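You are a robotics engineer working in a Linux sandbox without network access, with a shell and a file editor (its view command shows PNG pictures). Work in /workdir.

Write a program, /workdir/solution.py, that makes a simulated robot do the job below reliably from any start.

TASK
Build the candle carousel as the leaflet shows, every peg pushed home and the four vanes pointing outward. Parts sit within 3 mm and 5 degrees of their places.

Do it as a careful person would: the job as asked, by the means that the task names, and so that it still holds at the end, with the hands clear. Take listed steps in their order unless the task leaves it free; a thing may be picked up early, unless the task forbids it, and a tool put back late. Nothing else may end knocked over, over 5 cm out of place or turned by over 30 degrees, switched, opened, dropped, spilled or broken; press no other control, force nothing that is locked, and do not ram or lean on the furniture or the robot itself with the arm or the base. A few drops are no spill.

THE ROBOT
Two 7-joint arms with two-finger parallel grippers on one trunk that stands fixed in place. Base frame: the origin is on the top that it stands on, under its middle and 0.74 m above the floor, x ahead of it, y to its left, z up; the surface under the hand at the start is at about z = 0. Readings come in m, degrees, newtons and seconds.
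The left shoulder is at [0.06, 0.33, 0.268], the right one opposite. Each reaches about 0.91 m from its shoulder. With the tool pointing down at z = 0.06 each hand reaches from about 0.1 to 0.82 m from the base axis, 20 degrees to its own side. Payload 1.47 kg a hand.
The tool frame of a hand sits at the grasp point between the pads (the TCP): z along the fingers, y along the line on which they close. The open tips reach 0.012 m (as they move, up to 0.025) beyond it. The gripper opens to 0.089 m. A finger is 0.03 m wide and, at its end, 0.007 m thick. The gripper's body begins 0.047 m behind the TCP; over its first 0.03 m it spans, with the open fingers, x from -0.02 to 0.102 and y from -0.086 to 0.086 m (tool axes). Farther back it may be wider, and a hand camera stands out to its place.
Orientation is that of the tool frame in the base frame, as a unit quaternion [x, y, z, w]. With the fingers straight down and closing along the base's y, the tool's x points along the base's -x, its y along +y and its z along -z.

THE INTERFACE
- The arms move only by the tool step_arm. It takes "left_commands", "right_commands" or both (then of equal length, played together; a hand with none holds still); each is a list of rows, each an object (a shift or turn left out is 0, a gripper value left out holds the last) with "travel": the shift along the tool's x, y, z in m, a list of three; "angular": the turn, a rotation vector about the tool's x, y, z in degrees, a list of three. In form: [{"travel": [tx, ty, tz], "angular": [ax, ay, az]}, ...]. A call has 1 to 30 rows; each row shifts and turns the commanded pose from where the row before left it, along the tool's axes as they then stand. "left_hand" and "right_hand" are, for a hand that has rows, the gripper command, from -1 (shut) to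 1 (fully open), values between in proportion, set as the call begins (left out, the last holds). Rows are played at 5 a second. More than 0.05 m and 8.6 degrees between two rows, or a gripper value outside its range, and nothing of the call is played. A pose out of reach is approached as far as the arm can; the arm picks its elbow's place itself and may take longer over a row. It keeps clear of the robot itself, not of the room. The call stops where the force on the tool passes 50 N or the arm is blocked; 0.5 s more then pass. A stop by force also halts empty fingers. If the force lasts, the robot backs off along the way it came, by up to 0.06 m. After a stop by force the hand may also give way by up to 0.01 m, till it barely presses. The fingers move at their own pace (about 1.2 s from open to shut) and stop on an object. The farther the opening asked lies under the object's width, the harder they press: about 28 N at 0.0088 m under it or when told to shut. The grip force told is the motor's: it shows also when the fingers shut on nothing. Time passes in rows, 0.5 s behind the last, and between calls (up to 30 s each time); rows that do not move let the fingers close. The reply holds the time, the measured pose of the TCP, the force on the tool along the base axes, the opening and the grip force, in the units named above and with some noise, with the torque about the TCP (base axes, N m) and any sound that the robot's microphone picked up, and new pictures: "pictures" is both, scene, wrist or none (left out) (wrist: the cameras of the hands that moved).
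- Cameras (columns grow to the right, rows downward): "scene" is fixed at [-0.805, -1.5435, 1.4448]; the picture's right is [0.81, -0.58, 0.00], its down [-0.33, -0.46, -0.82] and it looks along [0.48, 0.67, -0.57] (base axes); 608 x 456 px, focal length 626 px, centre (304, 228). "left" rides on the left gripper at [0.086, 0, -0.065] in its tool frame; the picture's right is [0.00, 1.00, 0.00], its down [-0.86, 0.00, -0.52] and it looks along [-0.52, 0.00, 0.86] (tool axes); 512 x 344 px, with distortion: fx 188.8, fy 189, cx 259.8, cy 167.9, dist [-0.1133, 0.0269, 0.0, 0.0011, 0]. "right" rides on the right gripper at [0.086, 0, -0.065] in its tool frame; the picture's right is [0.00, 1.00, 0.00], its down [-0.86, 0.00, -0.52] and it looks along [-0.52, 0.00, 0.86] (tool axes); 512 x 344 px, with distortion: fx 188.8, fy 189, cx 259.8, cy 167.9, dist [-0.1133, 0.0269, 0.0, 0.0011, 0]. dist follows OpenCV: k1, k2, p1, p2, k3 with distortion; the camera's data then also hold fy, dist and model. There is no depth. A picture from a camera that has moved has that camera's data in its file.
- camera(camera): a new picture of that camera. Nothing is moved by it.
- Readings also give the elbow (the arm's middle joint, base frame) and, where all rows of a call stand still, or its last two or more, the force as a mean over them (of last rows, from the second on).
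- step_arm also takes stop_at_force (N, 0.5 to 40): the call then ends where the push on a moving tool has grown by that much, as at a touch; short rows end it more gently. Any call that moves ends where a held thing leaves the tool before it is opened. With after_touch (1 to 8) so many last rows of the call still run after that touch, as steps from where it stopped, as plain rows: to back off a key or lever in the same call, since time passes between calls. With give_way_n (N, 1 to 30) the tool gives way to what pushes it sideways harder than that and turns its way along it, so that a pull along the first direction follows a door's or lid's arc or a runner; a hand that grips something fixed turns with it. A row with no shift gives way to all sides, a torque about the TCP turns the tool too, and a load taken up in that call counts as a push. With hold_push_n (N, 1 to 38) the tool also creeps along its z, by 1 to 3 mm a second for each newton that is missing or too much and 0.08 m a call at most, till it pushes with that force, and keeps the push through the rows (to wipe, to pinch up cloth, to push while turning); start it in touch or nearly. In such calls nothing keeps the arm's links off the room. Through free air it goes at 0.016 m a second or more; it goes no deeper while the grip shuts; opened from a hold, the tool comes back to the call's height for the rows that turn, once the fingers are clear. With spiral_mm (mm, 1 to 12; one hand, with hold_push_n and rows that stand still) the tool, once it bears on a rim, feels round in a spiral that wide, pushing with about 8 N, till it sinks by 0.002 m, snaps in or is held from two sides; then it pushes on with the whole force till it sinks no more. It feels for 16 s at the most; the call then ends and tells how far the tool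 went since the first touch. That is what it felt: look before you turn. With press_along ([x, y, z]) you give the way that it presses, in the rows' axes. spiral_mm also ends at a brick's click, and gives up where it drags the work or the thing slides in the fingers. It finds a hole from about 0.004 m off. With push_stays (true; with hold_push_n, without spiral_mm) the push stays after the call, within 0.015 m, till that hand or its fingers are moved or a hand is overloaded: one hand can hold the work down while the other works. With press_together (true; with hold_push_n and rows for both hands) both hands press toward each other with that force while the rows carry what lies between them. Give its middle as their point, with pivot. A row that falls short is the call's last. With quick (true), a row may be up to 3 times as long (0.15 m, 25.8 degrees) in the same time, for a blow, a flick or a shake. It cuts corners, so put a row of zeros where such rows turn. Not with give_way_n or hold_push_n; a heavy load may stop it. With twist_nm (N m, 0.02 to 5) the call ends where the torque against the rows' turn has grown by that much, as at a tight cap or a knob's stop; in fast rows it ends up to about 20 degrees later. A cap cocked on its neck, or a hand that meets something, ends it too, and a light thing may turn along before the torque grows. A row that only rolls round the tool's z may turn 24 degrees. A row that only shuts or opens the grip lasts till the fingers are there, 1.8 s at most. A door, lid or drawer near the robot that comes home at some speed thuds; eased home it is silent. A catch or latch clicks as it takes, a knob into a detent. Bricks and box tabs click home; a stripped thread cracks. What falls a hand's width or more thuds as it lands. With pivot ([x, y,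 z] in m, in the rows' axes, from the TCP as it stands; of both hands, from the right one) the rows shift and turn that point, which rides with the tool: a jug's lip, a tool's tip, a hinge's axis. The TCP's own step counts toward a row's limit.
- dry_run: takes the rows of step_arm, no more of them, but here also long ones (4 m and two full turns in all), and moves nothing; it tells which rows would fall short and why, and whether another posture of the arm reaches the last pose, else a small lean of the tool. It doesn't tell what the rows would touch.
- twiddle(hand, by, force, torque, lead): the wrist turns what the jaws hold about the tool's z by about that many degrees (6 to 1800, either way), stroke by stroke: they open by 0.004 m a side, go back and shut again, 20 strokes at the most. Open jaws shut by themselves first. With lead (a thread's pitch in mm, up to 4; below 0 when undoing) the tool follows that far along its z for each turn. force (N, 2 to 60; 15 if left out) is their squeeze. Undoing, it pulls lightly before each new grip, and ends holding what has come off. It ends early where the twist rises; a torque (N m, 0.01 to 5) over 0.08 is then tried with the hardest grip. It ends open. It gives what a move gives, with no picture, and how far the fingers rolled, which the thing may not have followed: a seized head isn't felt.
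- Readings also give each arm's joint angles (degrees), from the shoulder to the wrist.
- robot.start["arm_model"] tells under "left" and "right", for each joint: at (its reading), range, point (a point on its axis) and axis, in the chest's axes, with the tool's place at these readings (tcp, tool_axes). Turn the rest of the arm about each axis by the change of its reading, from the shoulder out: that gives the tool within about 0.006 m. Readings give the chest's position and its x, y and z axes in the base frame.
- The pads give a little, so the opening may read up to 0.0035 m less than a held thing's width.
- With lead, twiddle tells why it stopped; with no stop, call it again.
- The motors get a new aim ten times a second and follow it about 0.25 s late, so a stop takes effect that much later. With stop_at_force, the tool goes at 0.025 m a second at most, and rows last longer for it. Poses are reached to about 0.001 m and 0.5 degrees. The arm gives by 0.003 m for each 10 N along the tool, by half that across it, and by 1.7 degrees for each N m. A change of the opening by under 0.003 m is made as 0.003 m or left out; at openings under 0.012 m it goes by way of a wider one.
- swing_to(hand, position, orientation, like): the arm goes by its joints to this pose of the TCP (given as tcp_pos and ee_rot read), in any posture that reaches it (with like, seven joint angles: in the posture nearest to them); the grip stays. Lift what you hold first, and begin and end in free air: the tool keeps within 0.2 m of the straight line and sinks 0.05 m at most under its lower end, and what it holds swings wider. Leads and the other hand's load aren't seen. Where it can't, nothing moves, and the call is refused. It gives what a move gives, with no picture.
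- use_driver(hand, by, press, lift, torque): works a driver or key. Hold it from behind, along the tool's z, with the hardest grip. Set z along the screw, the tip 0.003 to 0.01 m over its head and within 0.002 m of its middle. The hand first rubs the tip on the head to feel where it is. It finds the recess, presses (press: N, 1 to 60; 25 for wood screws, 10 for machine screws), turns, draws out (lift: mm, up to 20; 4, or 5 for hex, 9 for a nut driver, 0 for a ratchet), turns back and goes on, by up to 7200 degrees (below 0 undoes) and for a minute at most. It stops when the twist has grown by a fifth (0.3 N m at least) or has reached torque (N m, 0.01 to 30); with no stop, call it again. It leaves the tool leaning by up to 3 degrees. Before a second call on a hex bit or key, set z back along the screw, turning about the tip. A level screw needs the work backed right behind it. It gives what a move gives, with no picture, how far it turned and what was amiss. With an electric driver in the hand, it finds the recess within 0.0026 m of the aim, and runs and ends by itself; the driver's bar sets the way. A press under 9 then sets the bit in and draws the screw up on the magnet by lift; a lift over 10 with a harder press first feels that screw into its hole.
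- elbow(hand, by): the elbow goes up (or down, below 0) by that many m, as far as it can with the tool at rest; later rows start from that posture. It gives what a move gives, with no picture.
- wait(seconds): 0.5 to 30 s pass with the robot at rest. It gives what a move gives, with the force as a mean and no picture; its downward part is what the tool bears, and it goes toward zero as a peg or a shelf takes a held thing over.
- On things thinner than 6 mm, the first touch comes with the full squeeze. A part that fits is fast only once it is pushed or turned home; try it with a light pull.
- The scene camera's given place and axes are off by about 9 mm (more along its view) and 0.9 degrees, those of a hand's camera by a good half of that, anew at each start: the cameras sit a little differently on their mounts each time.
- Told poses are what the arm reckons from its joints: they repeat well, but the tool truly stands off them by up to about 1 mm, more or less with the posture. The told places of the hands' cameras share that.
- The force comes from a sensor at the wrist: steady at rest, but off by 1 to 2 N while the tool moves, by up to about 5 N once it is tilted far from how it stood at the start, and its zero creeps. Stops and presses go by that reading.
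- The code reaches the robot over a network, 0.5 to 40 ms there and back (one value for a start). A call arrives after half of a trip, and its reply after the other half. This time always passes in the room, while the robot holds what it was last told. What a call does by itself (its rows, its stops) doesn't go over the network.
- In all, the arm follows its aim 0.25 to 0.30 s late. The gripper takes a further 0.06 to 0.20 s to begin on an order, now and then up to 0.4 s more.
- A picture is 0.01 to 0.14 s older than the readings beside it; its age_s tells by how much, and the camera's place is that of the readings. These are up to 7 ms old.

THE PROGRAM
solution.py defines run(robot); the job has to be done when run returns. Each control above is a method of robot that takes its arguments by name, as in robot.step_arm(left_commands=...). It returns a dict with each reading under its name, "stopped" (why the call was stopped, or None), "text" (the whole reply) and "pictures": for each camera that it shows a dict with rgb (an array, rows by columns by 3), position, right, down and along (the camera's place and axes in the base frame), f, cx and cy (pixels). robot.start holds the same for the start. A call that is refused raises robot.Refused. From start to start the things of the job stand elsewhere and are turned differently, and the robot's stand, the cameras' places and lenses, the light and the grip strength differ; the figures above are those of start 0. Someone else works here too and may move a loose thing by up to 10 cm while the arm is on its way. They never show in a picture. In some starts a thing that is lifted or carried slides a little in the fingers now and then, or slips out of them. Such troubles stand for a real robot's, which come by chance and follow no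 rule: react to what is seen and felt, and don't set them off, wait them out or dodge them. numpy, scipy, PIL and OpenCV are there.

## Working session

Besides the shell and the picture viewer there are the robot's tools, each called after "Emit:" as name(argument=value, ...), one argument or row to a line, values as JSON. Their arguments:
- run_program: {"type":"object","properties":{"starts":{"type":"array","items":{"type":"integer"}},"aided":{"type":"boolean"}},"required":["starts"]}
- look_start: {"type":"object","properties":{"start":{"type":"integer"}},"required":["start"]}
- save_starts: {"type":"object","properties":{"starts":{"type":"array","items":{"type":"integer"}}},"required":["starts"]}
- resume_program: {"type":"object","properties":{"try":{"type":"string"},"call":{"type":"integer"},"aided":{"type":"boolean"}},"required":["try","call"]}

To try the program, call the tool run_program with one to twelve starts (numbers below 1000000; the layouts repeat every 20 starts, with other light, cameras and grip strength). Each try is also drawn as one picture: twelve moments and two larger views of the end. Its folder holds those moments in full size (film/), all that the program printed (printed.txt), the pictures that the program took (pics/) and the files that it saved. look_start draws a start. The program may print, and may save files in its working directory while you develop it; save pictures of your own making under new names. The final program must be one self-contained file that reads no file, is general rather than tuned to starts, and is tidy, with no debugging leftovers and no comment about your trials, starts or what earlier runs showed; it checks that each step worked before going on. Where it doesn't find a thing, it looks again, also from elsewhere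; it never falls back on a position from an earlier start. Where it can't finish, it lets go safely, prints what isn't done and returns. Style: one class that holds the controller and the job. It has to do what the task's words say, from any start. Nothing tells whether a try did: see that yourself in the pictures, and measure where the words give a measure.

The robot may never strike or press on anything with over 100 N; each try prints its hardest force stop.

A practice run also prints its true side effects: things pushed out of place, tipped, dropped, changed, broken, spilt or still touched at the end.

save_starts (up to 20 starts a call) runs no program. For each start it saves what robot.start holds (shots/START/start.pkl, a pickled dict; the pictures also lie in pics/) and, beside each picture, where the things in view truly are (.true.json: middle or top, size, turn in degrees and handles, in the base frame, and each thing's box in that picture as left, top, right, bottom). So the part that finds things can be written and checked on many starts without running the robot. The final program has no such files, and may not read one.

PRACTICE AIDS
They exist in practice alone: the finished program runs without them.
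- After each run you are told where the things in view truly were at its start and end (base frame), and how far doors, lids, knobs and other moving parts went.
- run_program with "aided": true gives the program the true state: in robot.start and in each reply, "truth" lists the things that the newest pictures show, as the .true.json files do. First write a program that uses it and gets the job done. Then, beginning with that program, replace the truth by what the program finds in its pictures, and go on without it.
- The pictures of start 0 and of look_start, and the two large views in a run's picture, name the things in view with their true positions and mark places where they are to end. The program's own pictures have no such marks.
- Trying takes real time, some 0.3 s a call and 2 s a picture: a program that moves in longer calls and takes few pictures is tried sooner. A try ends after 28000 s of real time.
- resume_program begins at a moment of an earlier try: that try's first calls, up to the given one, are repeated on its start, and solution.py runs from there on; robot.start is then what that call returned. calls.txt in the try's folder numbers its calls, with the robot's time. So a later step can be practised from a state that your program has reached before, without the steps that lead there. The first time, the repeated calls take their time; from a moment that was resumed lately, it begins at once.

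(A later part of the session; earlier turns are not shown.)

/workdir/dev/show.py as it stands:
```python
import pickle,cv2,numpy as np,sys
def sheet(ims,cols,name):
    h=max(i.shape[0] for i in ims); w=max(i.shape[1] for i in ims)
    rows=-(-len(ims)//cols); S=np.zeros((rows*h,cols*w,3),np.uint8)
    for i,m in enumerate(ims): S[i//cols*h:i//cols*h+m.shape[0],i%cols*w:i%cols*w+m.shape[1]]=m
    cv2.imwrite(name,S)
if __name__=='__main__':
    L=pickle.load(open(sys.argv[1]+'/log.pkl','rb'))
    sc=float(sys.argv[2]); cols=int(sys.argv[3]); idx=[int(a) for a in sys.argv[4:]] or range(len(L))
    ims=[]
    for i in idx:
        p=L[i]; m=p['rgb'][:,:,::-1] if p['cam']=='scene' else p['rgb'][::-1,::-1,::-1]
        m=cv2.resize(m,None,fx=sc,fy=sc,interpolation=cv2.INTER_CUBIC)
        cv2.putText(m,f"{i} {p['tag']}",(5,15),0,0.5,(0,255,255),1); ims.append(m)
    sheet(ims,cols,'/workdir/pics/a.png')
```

```bash
cd /workdir && cat src/d_see.py src/e_find.py
```

```text
# ------------------------------------------------------------------ pictures

# Tint, warmth and lightness from log RGB, and their mean and spread for each stuff.
SHADE = np.array([[1.0, -1.5, 0.5], [0.045, 1.045, -0.955], [1 / 3, 1 / 3, 1 / 3]])
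COLOURS = {TABLE: ((0.00, -0.01, -0.33), (0.02, 0.03, 0.22)), FELT: ((-0.10, -0.17, -1.0), (0.025, 0.035, 0.22)),
           WOOD: ((0.03, 0.18, -0.68), (0.03, 0.06, 0.3)), BROWN: ((0.27, 0.10, -1.2), (0.05, 0.1, 0.25)),
           GREEN: ((-0.58, 0.17, -1.3), (0.15, 0.08, 0.35)), RED: ((0.78, -0.10, -1.1), (0.18, 0.07, 0.35)),
           BRASS: ((-0.03, 0.60, -1.3), (0.12, 0.22, 0.45)), WAX: ((-0.015, 0.05, -0.48), (0.02, 0.025, 0.25)),
           HAND: ((0.0, -0.2, -1.9), (0.07, 0.1, 0.3))}


def likeness(shades, widen=1.0):
    """For each shade, how likely it is to belong to each stuff."""
    odds = np.zeros((HAND + 1, len(shades)), np.float32)
    for stuff, (mean, spread) in COLOURS.items():
        distance = (shades - np.float32(mean)) ** 2 @ np.float32(spread) ** -2 / widen ** 2
        odds[stuff] = (1 + distance / 12) ** -8 / np.prod(spread) / widen ** 3
    odds /= odds.sum(0) + 3.0
    odds[[UNKNOWN, HOLE, STEEL, HAND]] = 1
    return odds


def shades_of(colours):
    return np.float32(np.log(colours + 0.06) @ SHADE.T)


def make_view(rgb, lens, tool, camera, opening):
    """A picture with the likeness of every pixel.  The colour cast is taken from the felt and the table,
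    and what lies in the shadow between the fingers may be of a lighter stuff than it looks."""
    image = np.float32(rgb) / 255
    colours = cv2.GaussianBlur(image, (0, 0), 0.7).reshape(-1, 3)
    some, tinge = shades_of(colours[::37]), np.zeros(3, np.float32)
    for widen in (3, 3, 2, 2, 1.5, 1.5, 1, 1):
        odds = likeness(some - tinge, widen)
        tinge = sum(odds[k] @ (some - np.float32(COLOURS[k][0])) for k in (FELT, TABLE)) / (odds[[FELT, TABLE]].sum() + 20)
    odds = likeness(shades_of(colours) - tinge)
    if opening < 65:
        rays = pixel_rays(lens, image.shape[:2]).reshape(-1, 3) @ camera.mount[:3, :3].T
        _, y, z = (camera.mount[:3, 3] - rays * camera.mount[0, 3] / np.minimum(rays[:, :1], -1e-3)).T
        shadow = np.flatnonzero((np.abs(y) < opening / 2 + 3) & (z < finger_reach(opening) + 6))
        for gain in (1.7, 3, 5):
            odds[:, shadow] = np.maximum(odds[:, shadow], likeness(shades_of(gain * colours[shadow]) - tinge))
    return Record(image=image, looks=np.uint8(255 * odds).reshape(-1, *image.shape[:2]), lens=lens, tool=tool,
                  slack=np.eye(4), camera=camera, opening=opening)


def colour_at(view, stuff, pixels):
    height, width = view.image.shape[:2]
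    column, row = (np.clip(pixels[..., k] + 0.5, 0, size - 1).astype(int) for k, size in enumerate((width, height)))
    return view.looks[stuff, row, column] / np.float32(255)


def project(view, points):
    """Pixels of points in the camera's frame; far outside the picture for those out of view."""
    fx, fy, cx, cy, k1, k2, p1, p2, k3 = view.lens
    depth = np.maximum(points[..., 2], 1e-3)
    a, b = np.clip(points[..., 0] / depth, -4, 4), np.clip(points[..., 1] / depth, -4, 4)
    r = a * a + b * b
    gain = 1 + r * (k1 + r * (k2 + r * k3))
    pixels = np.stack([fx * (a * gain + 2 * p1 * a * b + p2 * (r + 2 * a * a)) + cx,
                       fy * (b * gain + p1 * (r + 2 * b * b) + 2 * p2 * a * b) + cy], -1)
    pixels[points[..., 2] < 5] = -1e4
    return pixels


@functools.lru_cache
def pixel_rays(lens, size):
    fx, fy, cx, cy, *bend = lens
    grid = np.float32(np.mgrid[:size[0], :size[1]][::-1].reshape(2, -1).T)
    flat = cv2.undistortPoints(grid[:, None], np.array([[fx, 0, cx], [0, fy, cy], [0, 0, 1]]), np.array(bend))[:, 0]
    return unit(np.c_[flat, np.ones(len(flat))]).reshape(*size, 3)


def within(view, pixels, border=2):
    height, width = view.image.shape[:2]
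    return ((pixels > border) & (pixels < [width - 1 - border, height - 1 - border])).all(-1)


def sample(image, pixels, how=cv2.INTER_LINEAR):
    """Values of an image at an array of pixels."""
    flat = pixels.reshape(-1, 2).astype(np.float32)
    padded = np.resize(flat, (len(flat) // 1024 + 1, 1024, 2))
    values = cv2.remap(image, padded, None, how, borderMode=cv2.BORDER_REPLICATE)
    return values.reshape(-1, *image.shape[2:])[:len(flat)].reshape(*pixels.shape[:-1], *image.shape[2:])


def camera_pose(view):
    return view.tool @ view.slack @ view.camera.mount


def in_camera(view, thing):
    """Pose of a thing in a view's camera frame; a held thing's pose is kept in the tool's frame."""
    return inverse(view.camera.mount if thing.held else camera_pose(view)) @ thing.pose


def staged(view, things):
    return [(thing.model, in_camera(view, thing)) for thing in things] + \
           [(shape, inverse(view.camera.mount) @ pose) for shape, pose in hand_solids(view.opening)]


def visible_edges(view, things, owner, most=900):
    """Edge samples of things[owner] that a view shows, with the stuff on their two sides."""
    placed = staged(view, things)
    shape, pose = placed[owner]
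    local, tangents = outline(shape, inverse(pose)[:3, 3])
    points, tangents = carry(pose, local), tangents @ pose[:3, :3].T
    pixels = project(view, points)
    pitch = np.linalg.norm(project(view, points + SPACING * tangents) - pixels, axis=1)
    keep = np.flatnonzero(within(view, pixels, 4) & (pitch > 0.2))
    keep = keep[cast(placed, unit(points[keep])).depth > np.linalg.norm(points[keep], axis=1) - 0.5]
    points, tangents = points[keep], tangents[keep]
    reach = np.linalg.norm(points, axis=1)
    across = unit(np.cross(tangents, points)) * (points[:, 2:] ** 2 / reach[:, None] / view.lens[0])
    a, b, wide_a, wide_b = (cast(placed, unit(points + k * across)) for k in (-0.4, 0.4, -2.0, 2.0))
    step = np.abs(np.minimum(a.depth, 1e4) - np.minimum(b.depth, 1e4)) > 6
    crease = (a.normal * b.normal).sum(1) < 0.6
    good = ((a.owner == owner) | (b.owner == owner)) & ((a.stuff != b.stuff) | step | crease)
    for side in (wide_a, wide_b):
        good &= (side.stuff != HAND) | (side.depth > reach + 3)
    good &= (a.stuff == wide_a.stuff) & (b.stuff == wide_b.stuff)
    weight = np.minimum(pitch[keep] / 2, 1) * np.where(a.stuff != b.stuff, 1, np.where(step, 0.4, 0.2))
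    good = np.flatnonzero(good)
    stride = len(good) // most + 1
    good = good[::stride]
    return Record(points=local[keep[good]], tangents=tangents[good] @ pose[:3, :3],
                  across=across[good] @ pose[:3, :3], weight=np.minimum(weight[good] * stride, 1),
                  sides=np.c_[a.stuff, b.stuff][good], own=np.c_[a.owner, b.owner][good] == owner)


def edge_frames(view, pose, edges):
    """Pixels and picture normals of edge samples at a pose."""
    points = carry(pose, edges.points)
    pixels = project(view, points)
    along = unit(project(view, points + 0.1 * edges.tangents @ pose[:3, :3].T) - pixels)
    normals = np.c_[-along[:, 1], along[:, 0]]
    across = project(view, points + edges.across @ pose[:3, :3].T) - pixels
    return pixels, normals * np.sign((normals * across).sum(1))[:, None]


def find_edges(view, pixels, normals, edges, reach):
    """Offset along each normal to the best step between the expected colours, and its quality."""
    offsets = np.arange(-np.ceil(reach) - 2, np.ceil(reach) + 2.1, 0.5)
    line = pixels[:, None] + offsets[:, None] * normals[:, None]
    along = np.c_[-normals[:, 1], normals[:, 0]][:, None]
    profile = sum(sample(view.image, line + k * along, cv2.INTER_CUBIC) for k in (-0.8, 0, 0.8)) / 3
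    change = profile[:, 4:-2] - profile[:, 2:-4]
    grey = change.mean(2)
    strength = np.sqrt(grey ** 2 + 4 * ((change - grey[..., None]) ** 2).mean(2))
    before, here, after = strength[:, :-2], strength[:, 1:-1], strength[:, 2:]
    offsets = offsets[4:-4]
    contrast = here / (profile[:, 4:-4].mean(2) + 0.15)
    quality = ((here >= before) & (here > after)) * contrast ** 2 / (contrast ** 2 + 0.05 ** 2)
    first, second = (colour_at(view, edges.sides[:, k, None], line) for k in (0, 1))
    doubt = np.where(edges.own, 0.85, 0.4)
    match = (1 - doubt[:, :1] * (1 - first[:, :-8])) * (1 - doubt[:, 1:] * (1 - second[:, 8:]))
    swapped = np.maximum(first[:, 8:] - first[:, :-8], 0) + np.maximum(second[:, :-8] - second[:, 8:], 0)
    quality *= np.sqrt(match) * np.maximum(1 - swapped, 0.05)
    rank = quality * contrast ** 0.3 * np.exp(-(offsets / reach) ** 2)
    best = np.arange(len(pixels)), rank.argmax(1)
    bend = np.minimum(before[best] - 2 * here[best] + after[best], -1e-9)
    return offsets[best[1]] + 0.25 * np.clip((before[best] - after[best]) / bend, -1, 1), quality[best]


def make_thing(kind, pose, held=False):
    return Record(kind=kind, model=kind.model, pose=pose, held=held, home=False)


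def free(thing, spread, pivot=None, prior=None, riders=(), axes=np.eye(4)):
    """Lets a fit move a thing, and its riders with it, by about spread along and about the outer axes."""
    prior = thing.pose if prior is None else prior
    pivot = carry(prior, thing.model.middle) if pivot is None else pivot
    return Record(holder=thing, key="pose", prior=prior, spread=spread, frame=inverse(prior) @ shift(*pivot) @ axes,
                  riders=riders)


def free_mount(camera):
    return Record(holder=camera, key="mount", prior=MOUNT, spread=MOUNT_SPREAD, frame=np.eye(4), riders=())


def free_view(view):
    return Record(holder=view, key="slack", prior=np.eye(4), spread=ARM_SPREAD, frame=np.eye(4), riders=())


def fit(views, things, slots, reaches=(4, 2.5, 1.5)):
    """Moves what the slots set free till the things' edges lie on those of the pictures.

    Each free thing gets a score: the share of its visible edges that was found.
    """
    column = {id(mover): k for k, slot in enumerate(slots) for mover in (slot.holder, *slot.riders)}
    stiffness = np.concatenate([np.asarray(slot.spread, float) ** -2 for slot in slots])
    owners = [k for k, thing in enumerate(things) if id(thing) in column]
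    for reach in reaches:
        pairs = [(view, things[k], visible_edges(view, things, k)) for view in views for k in owners]
        pairs = [pair for pair in pairs if len(pair[2].points) > 3]
        for _ in range(2):
            marks = []
            for view, thing, edges in pairs:
                pixels, normals = edge_frames(view, in_camera(view, thing), edges)
                offset, quality = find_edges(view, pixels, normals, edges, reach)
                marks.append((pixels + offset[:, None] * normals, normals, quality))
            for softness in (reach / 2, reach / 3):
                hessian = np.diag(stiffness)
                pull = -stiffness * np.concatenate([to_twist(
                    inverse(slot.prior @ slot.frame) @ getattr(slot.holder, slot.key) @ slot.frame) for slot in slots])
                tally = {id(things[k]): np.zeros(2) for k in owners}
                for (view, thing, edges), (targets, normals, quality) in zip(pairs, marks):
                    slot = slots[column[id(thing)]]
                    points = carry(in_camera(view, thing), edges.points)
                    pixels = project(view, points + 0.01 * np.eye(4, 3, -1)[:, None])
                    error = ((targets - pixels[0]) * normals).sum(1)
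                    slope = ((pixels[1:] - pixels[0]) * normals).sum(2).T / 0.01
                    frames = [(thing, in_camera(view, slot.holder) @ slot.frame, 1), (view.camera, np.eye(4), -1)]
                    frames += [] if thing.held else [(view, inverse(view.camera.mount), -1)]
                    frames = [frame for frame in frames if id(frame[0]) in column]
                    jacobian = np.hstack([sign * np.c_[slope @ frame[:3, :3], np.radians(
                        np.cross(points - frame[:3, 3], slope) @ frame[:3, :3])] for _, frame, sign in frames])
                    index = np.concatenate([6 * column[id(frame[0])] + np.arange(6) for frame in frames])
                    weight = edges.weight * quality / (1 + (error / softness) ** 2) ** 2
                    hessian[np.ix_(index, index)] += jacobian.T @ (jacobian * weight[:, None])
                    pull[index] += jacobian.T @ (weight * error)
                    tally[id(thing)] += edges.weight @ (quality / (1 + (error / 0.9) ** 4)), edges.weight.sum()
                for slot, twist in zip(slots, np.linalg.solve(hessian, pull).reshape(-1, 6)):
                    frame = getattr(slot.holder, slot.key) @ slot.frame
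                    for mover in (slot.holder, *slot.riders):
                        setattr(mover, slot.key, rigid(frame @ from_twist(twist) @ inverse(frame) @ getattr(mover, slot.key)))
    for k in owners:
        found, things[k].shown = tally[id(things[k])]
        things[k].score = found / max(things[k].shown, 10)


# ------------------------------------------------------------------ searching

def gather(views, known, stuffs, low, high, cell):
    """For a grid of places, how well the views agree that each stuff is there (from -1 to 1).

    A view has no say where a known thing hides the place or shows the same stuff behind it.
    """
    grid = np.stack(np.meshgrid(*[np.arange(a, b, cell, np.float32) for a, b in zip(low, high)], indexing="ij"), -1)
    places = grid.reshape(-1, 3)
    votes, voters = np.zeros((2, len(stuffs), len(places)), np.float32)
    for view in views:
        rays = pixel_rays(view.lens, view.image.shape[:2])[::2, ::2]
        hit = cast(staged(view, known), rays.reshape(-1, 3))
        depth = ndimage.minimum_filter(hit.depth.reshape(rays.shape[:2]), 3)
        alike = [ndimage.maximum_filter(hit.stuff.reshape(rays.shape[:2]) == stuff, 3) for stuff in stuffs]
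        pose = np.float32(inverse(camera_pose(view)))
        points = places @ pose[:3, :3].T + pose[:3, 3]
        pixels = project(view, points)
        seen = np.flatnonzero(within(view, pixels))
        column, row = (pixels[seen] / 2 + 0.5).astype(int).T
        distance = np.linalg.norm(points[seen], axis=1)
        say = (distance < depth[row, column] + 4) * np.minimum(250 / distance, 1.5)
        for k, stuff in enumerate(stuffs):
            vote = 2 * colour_at(view, stuff, pixels[seen]) - 1
            weight = say * ~(alike[k][row, column] & (vote > -0.6))
            votes[k, seen] += weight * vote
            voters[k, seen] += weight
    return (votes / (voters + 0.7)).reshape(-1, *grid.shape[:3])


def probes(kind, rest):
    """Points on a resting part and just outside it, with their stuffs and signed weights."""
    shape = kind.model
    eyes = carry(inverse(rest), [carry(turn("z", 60 * k), (shape.radius + 150, 0, 400)) for k in range(6)])
    points, normals, stuffs = skin(shape, eyes, int(40 + shape.radius))
    outer = points + 5 * normals
    clear = clearance(shape, np.eye(4), outer) > 4
    return (carry(rest, np.vstack([points - normals, outer[clear]])), np.r_[stuffs, stuffs[clear]],
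            np.float32([1 / len(points)] * len(points) + [-0.5 / clear.sum()] * clear.sum()))


def guesses(views, known, kind, centre, span):
    """Rough poses of a kind of part near a place, in a list for each promising spot, the best first."""
    cell, margin = kind.cell, kind.model.radius + 3 * kind.cell
    stuffs = sorted(set(kind.model.stuff) - {STEEL})
    low = np.r_[np.asarray(centre[:2]) - span - margin, 0]
    high = np.r_[np.asarray(centre[:2]) + span + margin, kind.ceiling]
    evidence = np.pad(gather(views, known, stuffs, low, high, cell), ((0, 0), (0, 0), (0, 0), (0, 1)))
    promise = ndimage.uniform_filter(evidence[stuffs.index(kind.stuff)].max(2).clip(0) ** 2, int(0.4 * margin / cell))
    border = int(margin / cell)
    seeds = 2 * np.argwhere(promise[border:-border:2, border:-border:2] > 0.04) + border
    seeds = seeds[np.argsort(-promise[tuple(seeds.T)])[:600]]
    if not len(seeds):
        return []
    strides = np.array(evidence.strides) // evidence.itemsize
    yaws, levels = np.arange(0, 360, kind.yaw_step), np.array(kind.levels)
    scores = np.zeros((len(kind.rests), len(yaws), len(seeds), len(levels)))
    for rest, table in zip(kind.rests, scores):
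        points, stuff, weight = probes(kind, rest)
        layer = np.searchsorted(stuffs, stuff).clip(0, len(stuffs) - 1) * strides[0]
        up = np.rint((points[:, 2] + levels[:, None]) / cell).astype(int).clip(0, evidence.shape[3] - 1)
        for k, yaw in enumerate(yaws):
            across = np.rint(carry(turn("z", yaw), points)[:, :2] / cell).astype(int) @ strides[1:3]
            table[k] = evidence.ravel()[(seeds @ strides[1:3])[:, None, None] + (layer + across + up)] @ weight
    spots, least = [], max(0.55 * scores.max(), 0.05)
    while scores.max() > least and len(spots) < 5:
        near = np.flatnonzero(np.linalg.norm(seeds - seeds[scores.max((0, 1, 3)).argmax()], axis=1) * cell < 0.5 * margin)
        local, poses = scores[:, :, near], []
        while local.max() > least and len(poses) < 60:
            rest, yaw, seed, level = np.unravel_index(local.argmax(), local.shape)
            poses.append(shift(*(low[:2] + cell * seeds[near[seed]]), levels[level]) @ turn("z", yaws[yaw]) @ kind.rests[rest])
            local[rest, np.abs(wrap(yaws - yaws[yaw])) < 100] = 0
        scores[:, :, near] = 0
        spots.append(poses)
    return spots


def weigh(views, known, thing):
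    """Notes how well a thing's colours match, and gives the pixels that it explains, less those it contradicts."""
    gain = right = total = 0
    for view in views:
        pixels = project(view, carry(in_camera(view, thing), thing.model.points))
        pixels = pixels[within(view, pixels)].astype(int)
        if len(pixels):
            (left, top), (last, bottom) = pixels.min(0), pixels.max(0)
            step = 1 + int(np.sqrt((last - left) * (bottom - top)) / 110)
            window = np.s_[top:bottom + 2:step, left:last + 2:step]
            rays = pixel_rays(view.lens, view.image.shape[:2])[window].reshape(-1, 3)
            own = cast([(thing.model, in_camera(view, thing))], rays)
            covered = np.flatnonzero(own.owner == 0)
            behind = cast(staged(view, known), rays[covered])
            shows = own.depth[covered] < behind.depth
            stuff = own.stuff[covered][shows]
            match = view.looks[(slice(None), *window)].reshape(HAND + 1, -1)[stuff, covered[shows]] / 255
            gain += ((2 * match - 1) * (behind.stuff[shows] != stuff)).sum() * step ** 2
            right, total = right + match.sum(), total + len(match)
    thing.colour = right / max(total, 20)
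    return gain


def best_views(views, known, thing, count):
    """The views that show most of a thing."""
    shown = [visible_edges(view, [thing] + known, 0).weight.sum() for view in views]
    return [views[k] for k in np.argsort(shown)[::-1][:count] if shown[k] > 5]


def try_pose(views, known, kind, pose, reaches=(6, 4, 2.5, 1.5), spread=None):
    thing = make_thing(kind, pose)
    fit(views, known + [thing], [free(thing, kind.spread if spread is None else spread)], reaches)
    thing.merit = (2 * thing.score - 1) * thing.shown + weigh(views, known, thing) / 4
    return thing


def convincing(thing):
    return bool(thing) and thing.score > 0.42 and thing.colour > 0.55 and thing.shown > (5 if thing.held else 12)


def likeliest(things):
    return max(things, key=lambda thing: thing.merit, default=None)


def among_twins(views, known, thing):
    """The best of a fitted thing and the poses in which it would look much the same."""
    return likeliest([try_pose(views, known, thing.kind, thing.pose @ twin, (4, 2.5, 1.5))
                      for twin in [np.eye(4)] + thing.kind.twins])


def search(views, known, kind, centre, span):
    """The best match for one more part of a kind near a place, or None."""
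    tried = []
    for poses in guesses(views, known, kind, centre, span):
        some = best_views(views, known, make_thing(kind, poses[0]), 4)
        poses.sort(key=lambda pose: -weigh(some, known, make_thing(kind, pose)))
        tried += [try_pose(some, known, kind, pose) for pose in poses[:3]]
    best = likeliest(tried)
    return best and among_twins(best_views(views, known, best, 4), known, best)
```

```bash
cd /workdir && cat dev/hook.py && cat dev/lab.py && cat dev/v.py && sed -n 1,100p src/a_head.py
```

```text
import os,time,pickle,traceback,re
try:
    import threadpoolctl; threadpoolctl.threadpool_limits(1)
except Exception: pass
cv2.setNumThreads(1)
np.set_printoptions(precision=1,suppress=True,linewidth=200,floatmode='fixed')
LOG=open('log.txt','w',buffering=1); G=Record(t=0,truth={},views=[],depth=0,job=None,dry=0)
NAMES={'carousel base':'base','tree spindle':'spindle','turned pillar':'pillar','yoke bar':'yoke','rotor hub':'hub','wooden vane':'vane','carousel candle':'candle','parts board':'board'}
MID=dict(base=(0,0,15.5),spindle=(0,0,90),pillar=(0,0,69),yoke=(0,0,8),hub=(0,0,10),vane=(43.5,0,1.5),candle=(0,0,37.5),board=(0,0,14))
def log(*a): print('%6.1f %5.1f'%(G.t,time.process_time()),' '*G.depth,*a,file=LOG)
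def versus(t,pose=None):
    pose=t.pose if pose is None else pose
    c=carry(pose,MID[t.kind.name]); o=[x for x in G.truth or [] if NAMES.get(x['name'])==t.kind.name]
    s=f"{t.kind.name} {c.round().astype(int)} yaw {heading(pose[:3,0]):.0f} tilt {lean(pose):.1f}"
    if o:
        x=min(o,key=lambda x:np.linalg.norm(np.array(x['centre'])*1000-c)); s+=f" err {c-np.array(x['centre'])*1000} true {x.get('yaw') or 0:.0f}/{x.get('tilt') or 0:.1f}"
    return s+" sc %.2f n %.0f c %.2f"%(getattr(t,'score',-1),getattr(t,'shown',-1),getattr(t,'colour',-1))
def brief(p): 
    return f"{p[:3,3].round().astype(int)} yaw {heading(-p[:3,0]):.0f} tilt {180-lean(p):.0f}"
def snap(t): return dict(kind=t.kind.name,pose=t.pose,held=t.held,home=t.home)
def state(j): return dict(things=[snap(t) for t in j.things],surveyed=getattr(j.things[1],'surveyed',None) if j.things else None,surveys=j.surveys,hands=[dict(mount=h.mount,offset=h.offset,pose=h.pose,opening=h.opening,roll=h.roll,calibrated=h.calibrated,load=h.load and snap(h.load),site=getattr(h,'site',None),gripped=getattr(h,'gripped',None),grasp=h.load and [g is h.grasp for g in h.load.kind.grasps].index(True)) for h in j.hands])
def unsnap(d):
    t=make_thing(KINDS[d['kind']],d['pose'],d['held']); t.home=d['home']; return t
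def restore(j,s):
    j.things=[unsnap(d) for d in s['things']]; j.surveys=s['surveys']
    if j.things: j.things[1].surveyed=s['surveyed']
    for h,d in zip(j.hands,s['hands']):
        h.mount,h.offset,h.calibrated,h.site=d['mount'],d['offset'],d['calibrated'],d['site']; h.pose=h.told@h.offset; h.gripped=d.get('gripped',d['load'] and d['load']['pose'])
        h.tries=0; h.load=d['load'] and unsnap(d['load']); h.grasp=h.load and h.load.kind.grasps[d['grasp']]
class Spy:
    def __init__(s,r): s.r=r; s.start=r.start; s.Refused=r.Refused; s.n=0
    def __getattr__(s,name):
        def call(**kw):
            s.n+=1; rep=getattr(s.r,name)(**kw); G.t=rep.get('t',G.t); G.rep=rep
            if rep.get('truth'): G.truth=rep['truth']
            if name=='dry_run':
                G.dry+=1
                if 'every row' not in rep['text']: log('dry',rep['text'][:230].replace('\n',' '))
            else:
                o=[l for l in rep['text'].split('\n') if not(l.split(':')[0].split('_')[0] in('left','right','t','truth') or 'joints allow' in l or l.startswith(('chest','pictures','the force is')))]
                if o: log('NOTE',' | '.join(o)[:300])
            return rep
        return call
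def wrapm(name,before=None,after=None):
    f=getattr(CarouselBuilder,name)
    def g(self,*a,**k):
        if before: before(self,*a,**k)
        G.depth+=1
        try: r=f(self,*a,**k)
        except Exception as e:
            G.depth-=1
            if not getattr(e,'told',0): e.told=1; log('!!',name,repr(e))
            raise
        G.depth-=1
        if after: after(self,r,*a,**k)
        return r
    setattr(CarouselBuilder,name,g)
def after_look(j,v,h):
    p=G.rep['pictures'][h.name]; v.index=len(G.views)
    G.views.append(dict(png=cv2.imencode('.png',np.asarray(p['rgb']),[cv2.IMWRITE_PNG_COMPRESSION,1])[1],tool=v.tool,lens=v.lens,opening=v.opening,hand=j.hands.index(h) if 0 else int(h.side<0),state=state(j),truth=G.truth,call=j.robot.n)); log('look',v.index,h.name,brief(h.pose))
wrapm('look',after=after_look)
def after_survey(j,r):
    log('mounts',*[to_twist(inverse(MOUNT)@h.mount) for h in j.hands])
    for t in j.things: log('  ',versus(t),'HOME'*bool(t.home))
wrapm('survey',lambda j:log('survey'),after_survey)
def mark(j,what):
    log('==',what,'call',j.robot.n); G.marks[j.robot.n]=state(j)
G.marks={}
wrapm('pick',lambda j,k:mark(j,'pick '+k.name))
wrapm('deliver',lambda j,h:mark(j,'deliver '+h.name))
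wrapm('plan_pick',after=lambda j,r,k:log('plan',r and (r.hand.name,brief(r.pose),'site',r.grasp.site.round().tolist(),'w',r.grasp.width,r.opening,'ho',r.grasp.handovers,'cost %.1f'%r.cost),'dry',G.dry))
wrapm('seat',lambda j,h,p:log('seat',brief(p.pose),'cost %.1f'%p.cost),lambda j,r,h,p:log('seated',versus(j.things[-1])))
wrapm('plan_meeting',after=lambda j,r,g,t:log('meeting',r and (brief(r.pose),brief(r.pose@t.pose),'cost %.1f %.1f'%(r.cost,t.cost))))
wrapm('take',after=lambda j,r,h,t,p,o:log('took w %.1f'%h.opening,'F',h.force))
wrapm('true_rotor',lambda j:mark(j,'true'),lambda j,r:log('truing',r))
wrapm('set_down',lambda j,h:log('set_down'))
def b_load(j,h,v): G.was=h.load.pose
wrapm('sight_load',b_load,lambda j,r,h,v:log('load',versus(G.best,h.pose@h.load.pose),'moved',to_twist(shift(*-carry(G.was,h.site))@h.load.pose@inverse(G.was)@shift(*carry(G.was,h.site)))))
wrapm('sight_carousel',after=lambda j,r,*a:log('sight',' ; '.join(versus(t) for t in j.things if t.kind.name=='base' or t.home and t.kind.name in('spindle','hub'))))
def b_feed(j,h,goal,*a): G.trace=[]; G.goal=goal; G.f0=h.force; G.tip=np.zeros(3)
def b_settle(j,h,goal,tip=np.zeros(3)): G.tip=tip; G.n0=j.robot.n
def a_settle(j,r,h,goal,*a):
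    if G.goal is not None: G.trace.append('[%d:%.1f,%.1f]'%(j.robot.n-G.n0,*carry(turn('z',-heading(G.goal[:3,0])),carry(h.pose,G.tip)-carry(G.goal,G.tip))[:2]))
wrapm('settle',b_settle,a_settle)
def a_feed(j,r,h,goal,*a): log('feed',r,' '.join(G.trace)); G.goal=None
G.goal=None
wrapm('feed',b_feed,a_feed)
_play=CarouselBuilder.play
def play(j,h,poses,rest=1,**k):
    r=_play(j,h,poses,rest,**k)
    if G.goal is not None:
        d=carry(h.pose,G.tip)-carry(G.goal,G.tip); f=h.force-G.f0; R=turn('z',-heading(G.goal[:3,0])); d=carry(R,d); f=carry(R,f)
        if np.abs(f).max()>.9: G.trace.append('(%.1f,%.1f,%.1f|%.1f,%.1f,%.1f)'%(*d,*f))
    elif len(poses) and apart(h.pose,poses[-1])[0]>2: log('residual',apart(h.pose,poses[-1]))
    return r
CarouselBuilder.play=play
_conv=convincing
def convincing(t):
    r=_conv(t); G.best=t
    if t and hasattr(t,'kind') and not t.held and (G.depth<=2 and G.inpick or not r and t.colour>.4): log('seen' if r else 'unconvincing',versus(t))
    return r
G.inpick=0
wrapm('take',lambda j,*a:setattr(G,'inpick',1),lambda j,*a:setattr(G,'inpick',0))
def run(robot):
    global MOST_SETBACKS
    spy=Spy(robot); j=G.job=CarouselBuilder(spy); env=dict(globals(),j=j,spy=spy)
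    try:
        for part in HOOK.split(';'):
            if part.startswith('most='): MOST_SETBACKS=int(part[5:])
            if part.startswith('from='):
                r,n=part[5:].split(':'); restore(j,pickle.load(open(f'/workdir/runs/{r}/views.pkl','rb'))[1][int(n)]); spy.n=int(n)
                sv=j.survey; j.survey=lambda: setattr(j,'survey',sv); rc=j.recover; j.recover=lambda: setattr(j,'recover',rc)
            if part.startswith('exec='): exec(open('/workdir/dev/'+part[5:]).read(),env)
        j.build()
    except SystemExit: pass
    except Exception: traceback.print_exc(file=LOG); print(traceback.format_exc()[-600:])
    finally:
        log('end calls',spy.n,'views',len(G.views)); pickle.dump((G.views,G.marks),open('views.pkl','wb'))
import os; os.environ['OMP_NUM_THREADS']='1'; os.environ['OPENBLAS_NUM_THREADS']='1'
import pickle,glob,time,json,sys
for f in sorted(glob.glob('/workdir/src/[a-g]*.py')): exec(compile(open(f).read(),f,'exec'))
from show import sheet
np.set_printoptions(precision=2,suppress=True,linewidth=170)
def load(run): return pickle.load(open('/workdir/runs/'+run+'/log.pkl','rb'))
def camrec(x=None):
    m=MOUNT.copy()
    if x is not None: m=shift(*x[:3])@m@from_twist(np.r_[0,0,0,x[3:]])
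    return Record(mount=m)
def raw_view(p,cam):
    u,_,v=np.linalg.svd(np.array([p['right'],p['down'],p['along']]).T); T=np.eye(4); T[:3,:3]=u@v; T[:3,3]=np.array(p['position'])*1000
    return Record(image=p['rgb'].astype(np.float32)/255,rgb=p['rgb'],lens=(p['f'],p['fy'],p['cx'],p['cy'],*p['dist']),tool=T@inverse(MOUNT),slack=np.eye(4),camera=cam,opening=1000*p.get('width',.089),looks=read_colours(p['rgb']))
COL=[(128,128,128),(255,255,255),(255,128,0),(0,255,255),(255,0,255),(0,255,0),(0,0,255),(0,200,255),(255,255,0),(255,0,128),(200,200,200),(50,50,50)]
def overlay(view,things,s=3,box=None,only=None,flip=True):
    m=cv2.resize(view.rgb[:,:,::-1],None,fx=s,fy=s,interpolation=cv2.INTER_CUBIC); allp=[]
    for k,t in enumerate(things):
        if only is not None and not any(t is o for o in only): continue
        e=visible_edges(view,things,k,5000)
        if not len(e.points): continue
        px=project(view,carry(in_camera(view,t),e.points)); allp.append(px)
        for p,w in zip(px,e.sides): cv2.circle(m,tuple(np.int32(((p+.5)*s-.5)*16)),12,(0,255,255) if w[0]!=w[1] else (255,0,255),-1,cv2.LINE_AA,4)
    if box=='auto' and allp:
        p=np.vstack(allp); box=(*np.maximum(p.min(0)-12,0),*(p.max(0)+12))
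    if box is not None and box!='auto': b=np.int32(np.array(box)*s); m=m[b[1]:b[3],b[0]:b[2]]
    return m[::-1,::-1].copy() if flip else m

def paint(v):
    k=list(COLOURS); c=np.array([(0,0,0),(235,235,235),(170,110,60),(100,190,240),(30,50,130),(0,200,0),(0,0,255),(0,140,160),(255,120,255),(90,0,90),(0,0,0),(0,0,0)],float)
    return np.uint8(np.einsum('khw,kc->hwc',v.looks[k]/255,c[k]))[::-1,::-1].copy()

NAMES={'carousel base':'base','tree spindle':'spindle','turned pillar':'pillar','yoke bar':'yoke','rotor hub':'hub','wooden vane':'vane','carousel candle':'candle','parts board':'board'}
MID=dict(base=(0,0,15.5),spindle=(0,0,90),pillar=(0,0,69),yoke=(0,0,8),hub=(0,0,10),vane=(43.5,0,1.5),candle=(0,0,37.5),board=(0,0,14))
def truths(L):
    out={}
    for p in L:
        for t in p['truth'] or []:
            if 'centre' in t: out[(t['name'],tuple(np.round(t['centre'],2)))]=t
    return list(out.values())
def versus(t,TR):
    c=carry(t.pose,MID[t.kind.name]); o=[x for x in TR if NAMES.get(x['name'])==t.kind.name]
    if not o: return 'no truth'
    x=min(o,key=lambda x:np.linalg.norm(np.array(x['centre'])*1000-c))
    return f"{t.kind.name} {c.round(0)} err {(c-np.array(x['centre'])*1000).round(1)} yaw {heading(t.pose[:3,0]):.0f}/{x['yaw']:.0f} tilt {lean(t.pose):.0f}/{x['tilt']:.0f} sc {t.score:.2f} n {t.shown:.0f}"

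def unsnap(d):
    t=make_thing(KINDS[d['kind']],d['pose'],d['held']); t.home=d['home']; return t
def runviews(run):
    d=glob.glob('/workdir/runs/'+run+'*')[0] if '_' not in run else '/workdir/runs/'+run
    return pickle.load(open(d+'/views.pkl','rb'))[0]
def getview(V,k,after=False):
    """view k, the things then (or at the next view), the load"""
    d=V[k]; s=V[min(k+after,len(V)-1)]['state']; h=s['hands'][d['hand']]
    rgb=cv2.imdecode(d['png'],cv2.IMREAD_COLOR)
    v=make_view(rgb,d['lens'],d['tool'],Record(mount=h['mount']),d['opening']); v.rgb=rgb; v.truth=d['truth']; v.site=h['site']
    return v,[unsnap(x) for x in s['things']],h['load'] and unsnap(h['load'])
def getjob(V,k):
    d=V[k]; s=d['state']; j=CarouselBuilder.__new__(CarouselBuilder); j.note=lambda r:None; CarouselBuilder.__init__(j,Record(start=None))
    j.things=[unsnap(x) for x in s['things']]
    if j.things: j.things[1].surveyed=s['surveyed']
    for h,x in zip(j.hands,s['hands']):
        for key in x:
            if key not in('load','grasp'): setattr(h,key,x[key])
        h.gripped=x.get('gripped',x['load'] and x['load']['pose']); h.load=x['load'] and unsnap(x['load']); h.grasp=h.load and h.load.kind.grasps[min(x['grasp'],len(h.load.kind.grasps)-1)]
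    h=j.hands[d['hand']]; rgb=cv2.imdecode(d['png'],cv2.IMREAD_COLOR)
    v=make_view(rgb,d['lens'],d['tool'],h,d['opening']); v.rgb=rgb; v.truth=d['truth']
    return j,h,v
def stack(ims,cols=2):
    rows=[]
    for i in range(0,len(ims),cols):
        r=ims[i:i+cols]; H=max(m.shape[0] for m in r); rows.append(np.hstack([np.pad(m,((0,H-m.shape[0]),(0,0),(0,0))) for m in r]))
    w=max(r.shape[1] for r in rows)
    cv2.imwrite('/workdir/pics/a.png',np.vstack([np.pad(r,((0,0),(0,w-r.shape[1]),(0,0))) for r in rows]))
class FakeRobot:
    start=None; Refused=KeyError; n=0
    def dry_run(s,**k): s.n+=1; return dict(text='every row is in reach')
def markjob(run,call,parked=True):
    s=pickle.load(open('/workdir/runs/'+run+'/views.pkl','rb'))[1][call]
    j=CarouselBuilder.__new__(CarouselBuilder); j.note=lambda r:None; CarouselBuilder.__init__(j,FakeRobot())
    j.things=[unsnap(x) for x in s['things']]; j.things[1].surveyed=s['surveyed']
    for h,x in zip(j.hands,s['hands']):
        for key in x:
            if key not in('load','grasp'): setattr(h,key,x[key])
        h.load=x['load'] and unsnap(x['load']); h.grasp=h.load and h.load.kind.grasps[min(x['grasp'],len(h.load.kind.grasps)-1)]
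        if parked: h.pose=shift(230, 440 * h.side, 390) @ turn("z", 130 * h.side) @ DOWN; h.roll=0
        h.told=h.pose@inverse(h.offset)
    return j
def brief(p): return f"{p[:3,3].round().astype(int)} yaw {heading(-p[:3,0]):.0f} tilt {180-lean(p):.0f}"
# python3 v.py RUN k[:x0,y0,x1,y1][+] ... ; raw + overlay (+: after the job's fits)
from lab import *
V=runviews(sys.argv[1]); ims=[]; os.system('rm -f /workdir/pics/a.png')
for a in sys.argv[2:]:
    after=a.endswith('+'); a=a.rstrip('+')
    k,_,b=a.partition(':'); j,h,v=getjob(V,int(k)); box=tuple(map(int,b.split(','))) if b else None
    L=[h.load] if h.load else []
    if after:
        if L: j.sight_load(h,v)
        j.sight_carousel(v,L)
    s=1.25 if box is None else min(640/(box[2]-box[0]),480/(box[3]-box[1]))
    ims.append(overlay(v,[],s,box)); ims.append(overlay(v,j.things+L,s,box))
stack(ims)
"""Builds the candle carousel with the two hand cameras and the wrist force sensors.

Every part is a small model of convex solids.  A model is found in the pictures by colour and
then fitted to their edges; the same fit calibrates the cameras and measures how a part sits
in the fingers.  Lengths are in millimetres, angles in degrees, poses are 4 x 4 matrices.
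"""
import contextlib
import functools
import heapq
import itertools
from types import SimpleNamespace as Record

import cv2
import numpy as np
from scipy import ndimage
from scipy.spatial import ConvexHull
from scipy.spatial.transform import Rotation


# ------------------------------------------------------------------ poses

X, Y, Z = np.eye(3)


def shift(x=0.0, y=0.0, z=0.0):
    pose = np.eye(4)
    pose[:3, 3] = x, y, z
    return pose


def turn(axis, degrees):
    """Rotation about 'x', 'y', 'z' or about a unit vector."""
    if isinstance(axis, str):
        axis = np.eye(3)["xyz".index(axis)]
    pose = np.eye(4)
    pose[:3, :3] = cv2.Rodrigues(np.radians(degrees) * np.asarray(axis, float))[0]
    return pose


def turns(axis, *angles):
    return [turn(axis, angle) for angle in angles]


def from_twist(twist):
    """Pose from a shift and a rotation vector."""
    pose = turn(twist[3:], 1.0)
    pose[:3, 3] = twist[:3]
    return pose


def to_twist(pose):
    return np.r_[pose[:3, 3], Rotation.from_matrix(pose[:3, :3]).as_rotvec(degrees=True)]


def inverse(pose):
    result = np.eye(4)
    result[:3, :3] = pose[:3, :3].T
    result[:3, 3] = -pose[:3, :3].T @ pose[:3, 3]
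    return result


def rigid(pose):
    """The nearest pose whose axes are square to each other."""
    left, _, right = np.linalg.svd(pose[:3, :3])
    result = shift(*pose[:3, 3])
    result[:3, :3] = left @ right
    return result


def apart(a, b):
    """Distance and angle between two poses."""
    return np.linalg.norm(to_twist(inverse(a) @ b).reshape(2, 3), axis=1)


def carry(pose, points):
    return np.asarray(points, float) @ pose[:3, :3].T + pose[:3, 3]


def unit(vectors):
    return vectors / np.maximum(np.linalg.norm(vectors, axis=-1, keepdims=True), 1e-9)


def heading(vector):
    return np.degrees(np.arctan2(vector[1], vector[0]))


def wrap(angle, period=360.0):
    return (angle + period / 2) % period - period / 2


def footprint(pose):
    """A pose's place and heading on the table."""
    return shift(*pose[:2, 3]) @ turn("z", heading(pose[:3, 0]))


def lean(pose):
    """Angle between a pose's z axis and the vertical."""
    return np.degrees(np.arccos(np.clip(pose[2, 2], -1, 1)))
```

```bash
cd /workdir && cat runs/021_start200/printed.txt | cut -c1-250; grep -E "==|!!" runs/021_start200/log.txt | cut -c1-170 | tail -60
```

```text
Setback: the hands cannot meet over the vane.
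Setback: the base is not where it was.
Setback: the vane had to be put down.
Setback: no pillar is in sight that a hand can take.
Setback: no pillar is in sight that a hand can take.
Not done: pillar, yoke, hub, vane.
  50.1  22.0  == pick spindle call 23
  99.0  22.8  == deliver left call 40
 127.6  24.2  == pick pillar call 64
 159.2  25.1  == deliver left call 86
 191.1  27.2  == pick pillar call 110
 217.4  28.1  == deliver left call 128
 247.3  29.9  == pick yoke call 151
 274.2  30.4  == deliver left call 169
 340.2  32.2  == pick candle call 224
 383.5  44.6  == deliver left call 251
 424.0  46.3  == pick candle call 279
 454.1  48.7  == deliver left call 298
 490.6  50.3  == pick candle call 325
 518.5  51.9  == deliver left call 344
 553.0  53.5  == pick candle call 370
 583.0  55.4  == deliver left call 389
 616.8  57.5  == pick hub call 415
 649.0  60.2  == deliver right call 433
 699.0  62.1  == pick vane call 473
 727.1  62.9  == deliver right call 492
 760.2  64.6  == pick vane call 517
 787.2  65.5  == deliver right call 537
 820.9  67.8  == pick vane call 564
 851.3  68.7  == deliver right call 584
1099.0  74.8  == pick vane call 799
1130.5  75.9  == deliver right call 823
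1131.3  80.1  !! deliver RuntimeError('the hands cannot meet over the vane')
1163.8  86.4  == deliver right call 943
1214.2  88.0  == deliver left call 973
1309.2 102.7  == pick vane call 1030
1349.8 103.9  == deliver left call 1049
1392.1 110.0    !! sight_carousel RuntimeError('the base is not where it was')
1420.5 125.5  == deliver left call 1098
1454.2 125.9  !! deliver RuntimeError('the vane had to be put down')
1505.9 181.8  == pick pillar call 1130
1542.2 181.9  !! pick RuntimeError('no pillar is in sight that a hand can take')
1588.7 205.8  == pick pillar call 1155
1618.9 205.8  !! pick RuntimeError('no pillar is in sight that a hand can take')
```

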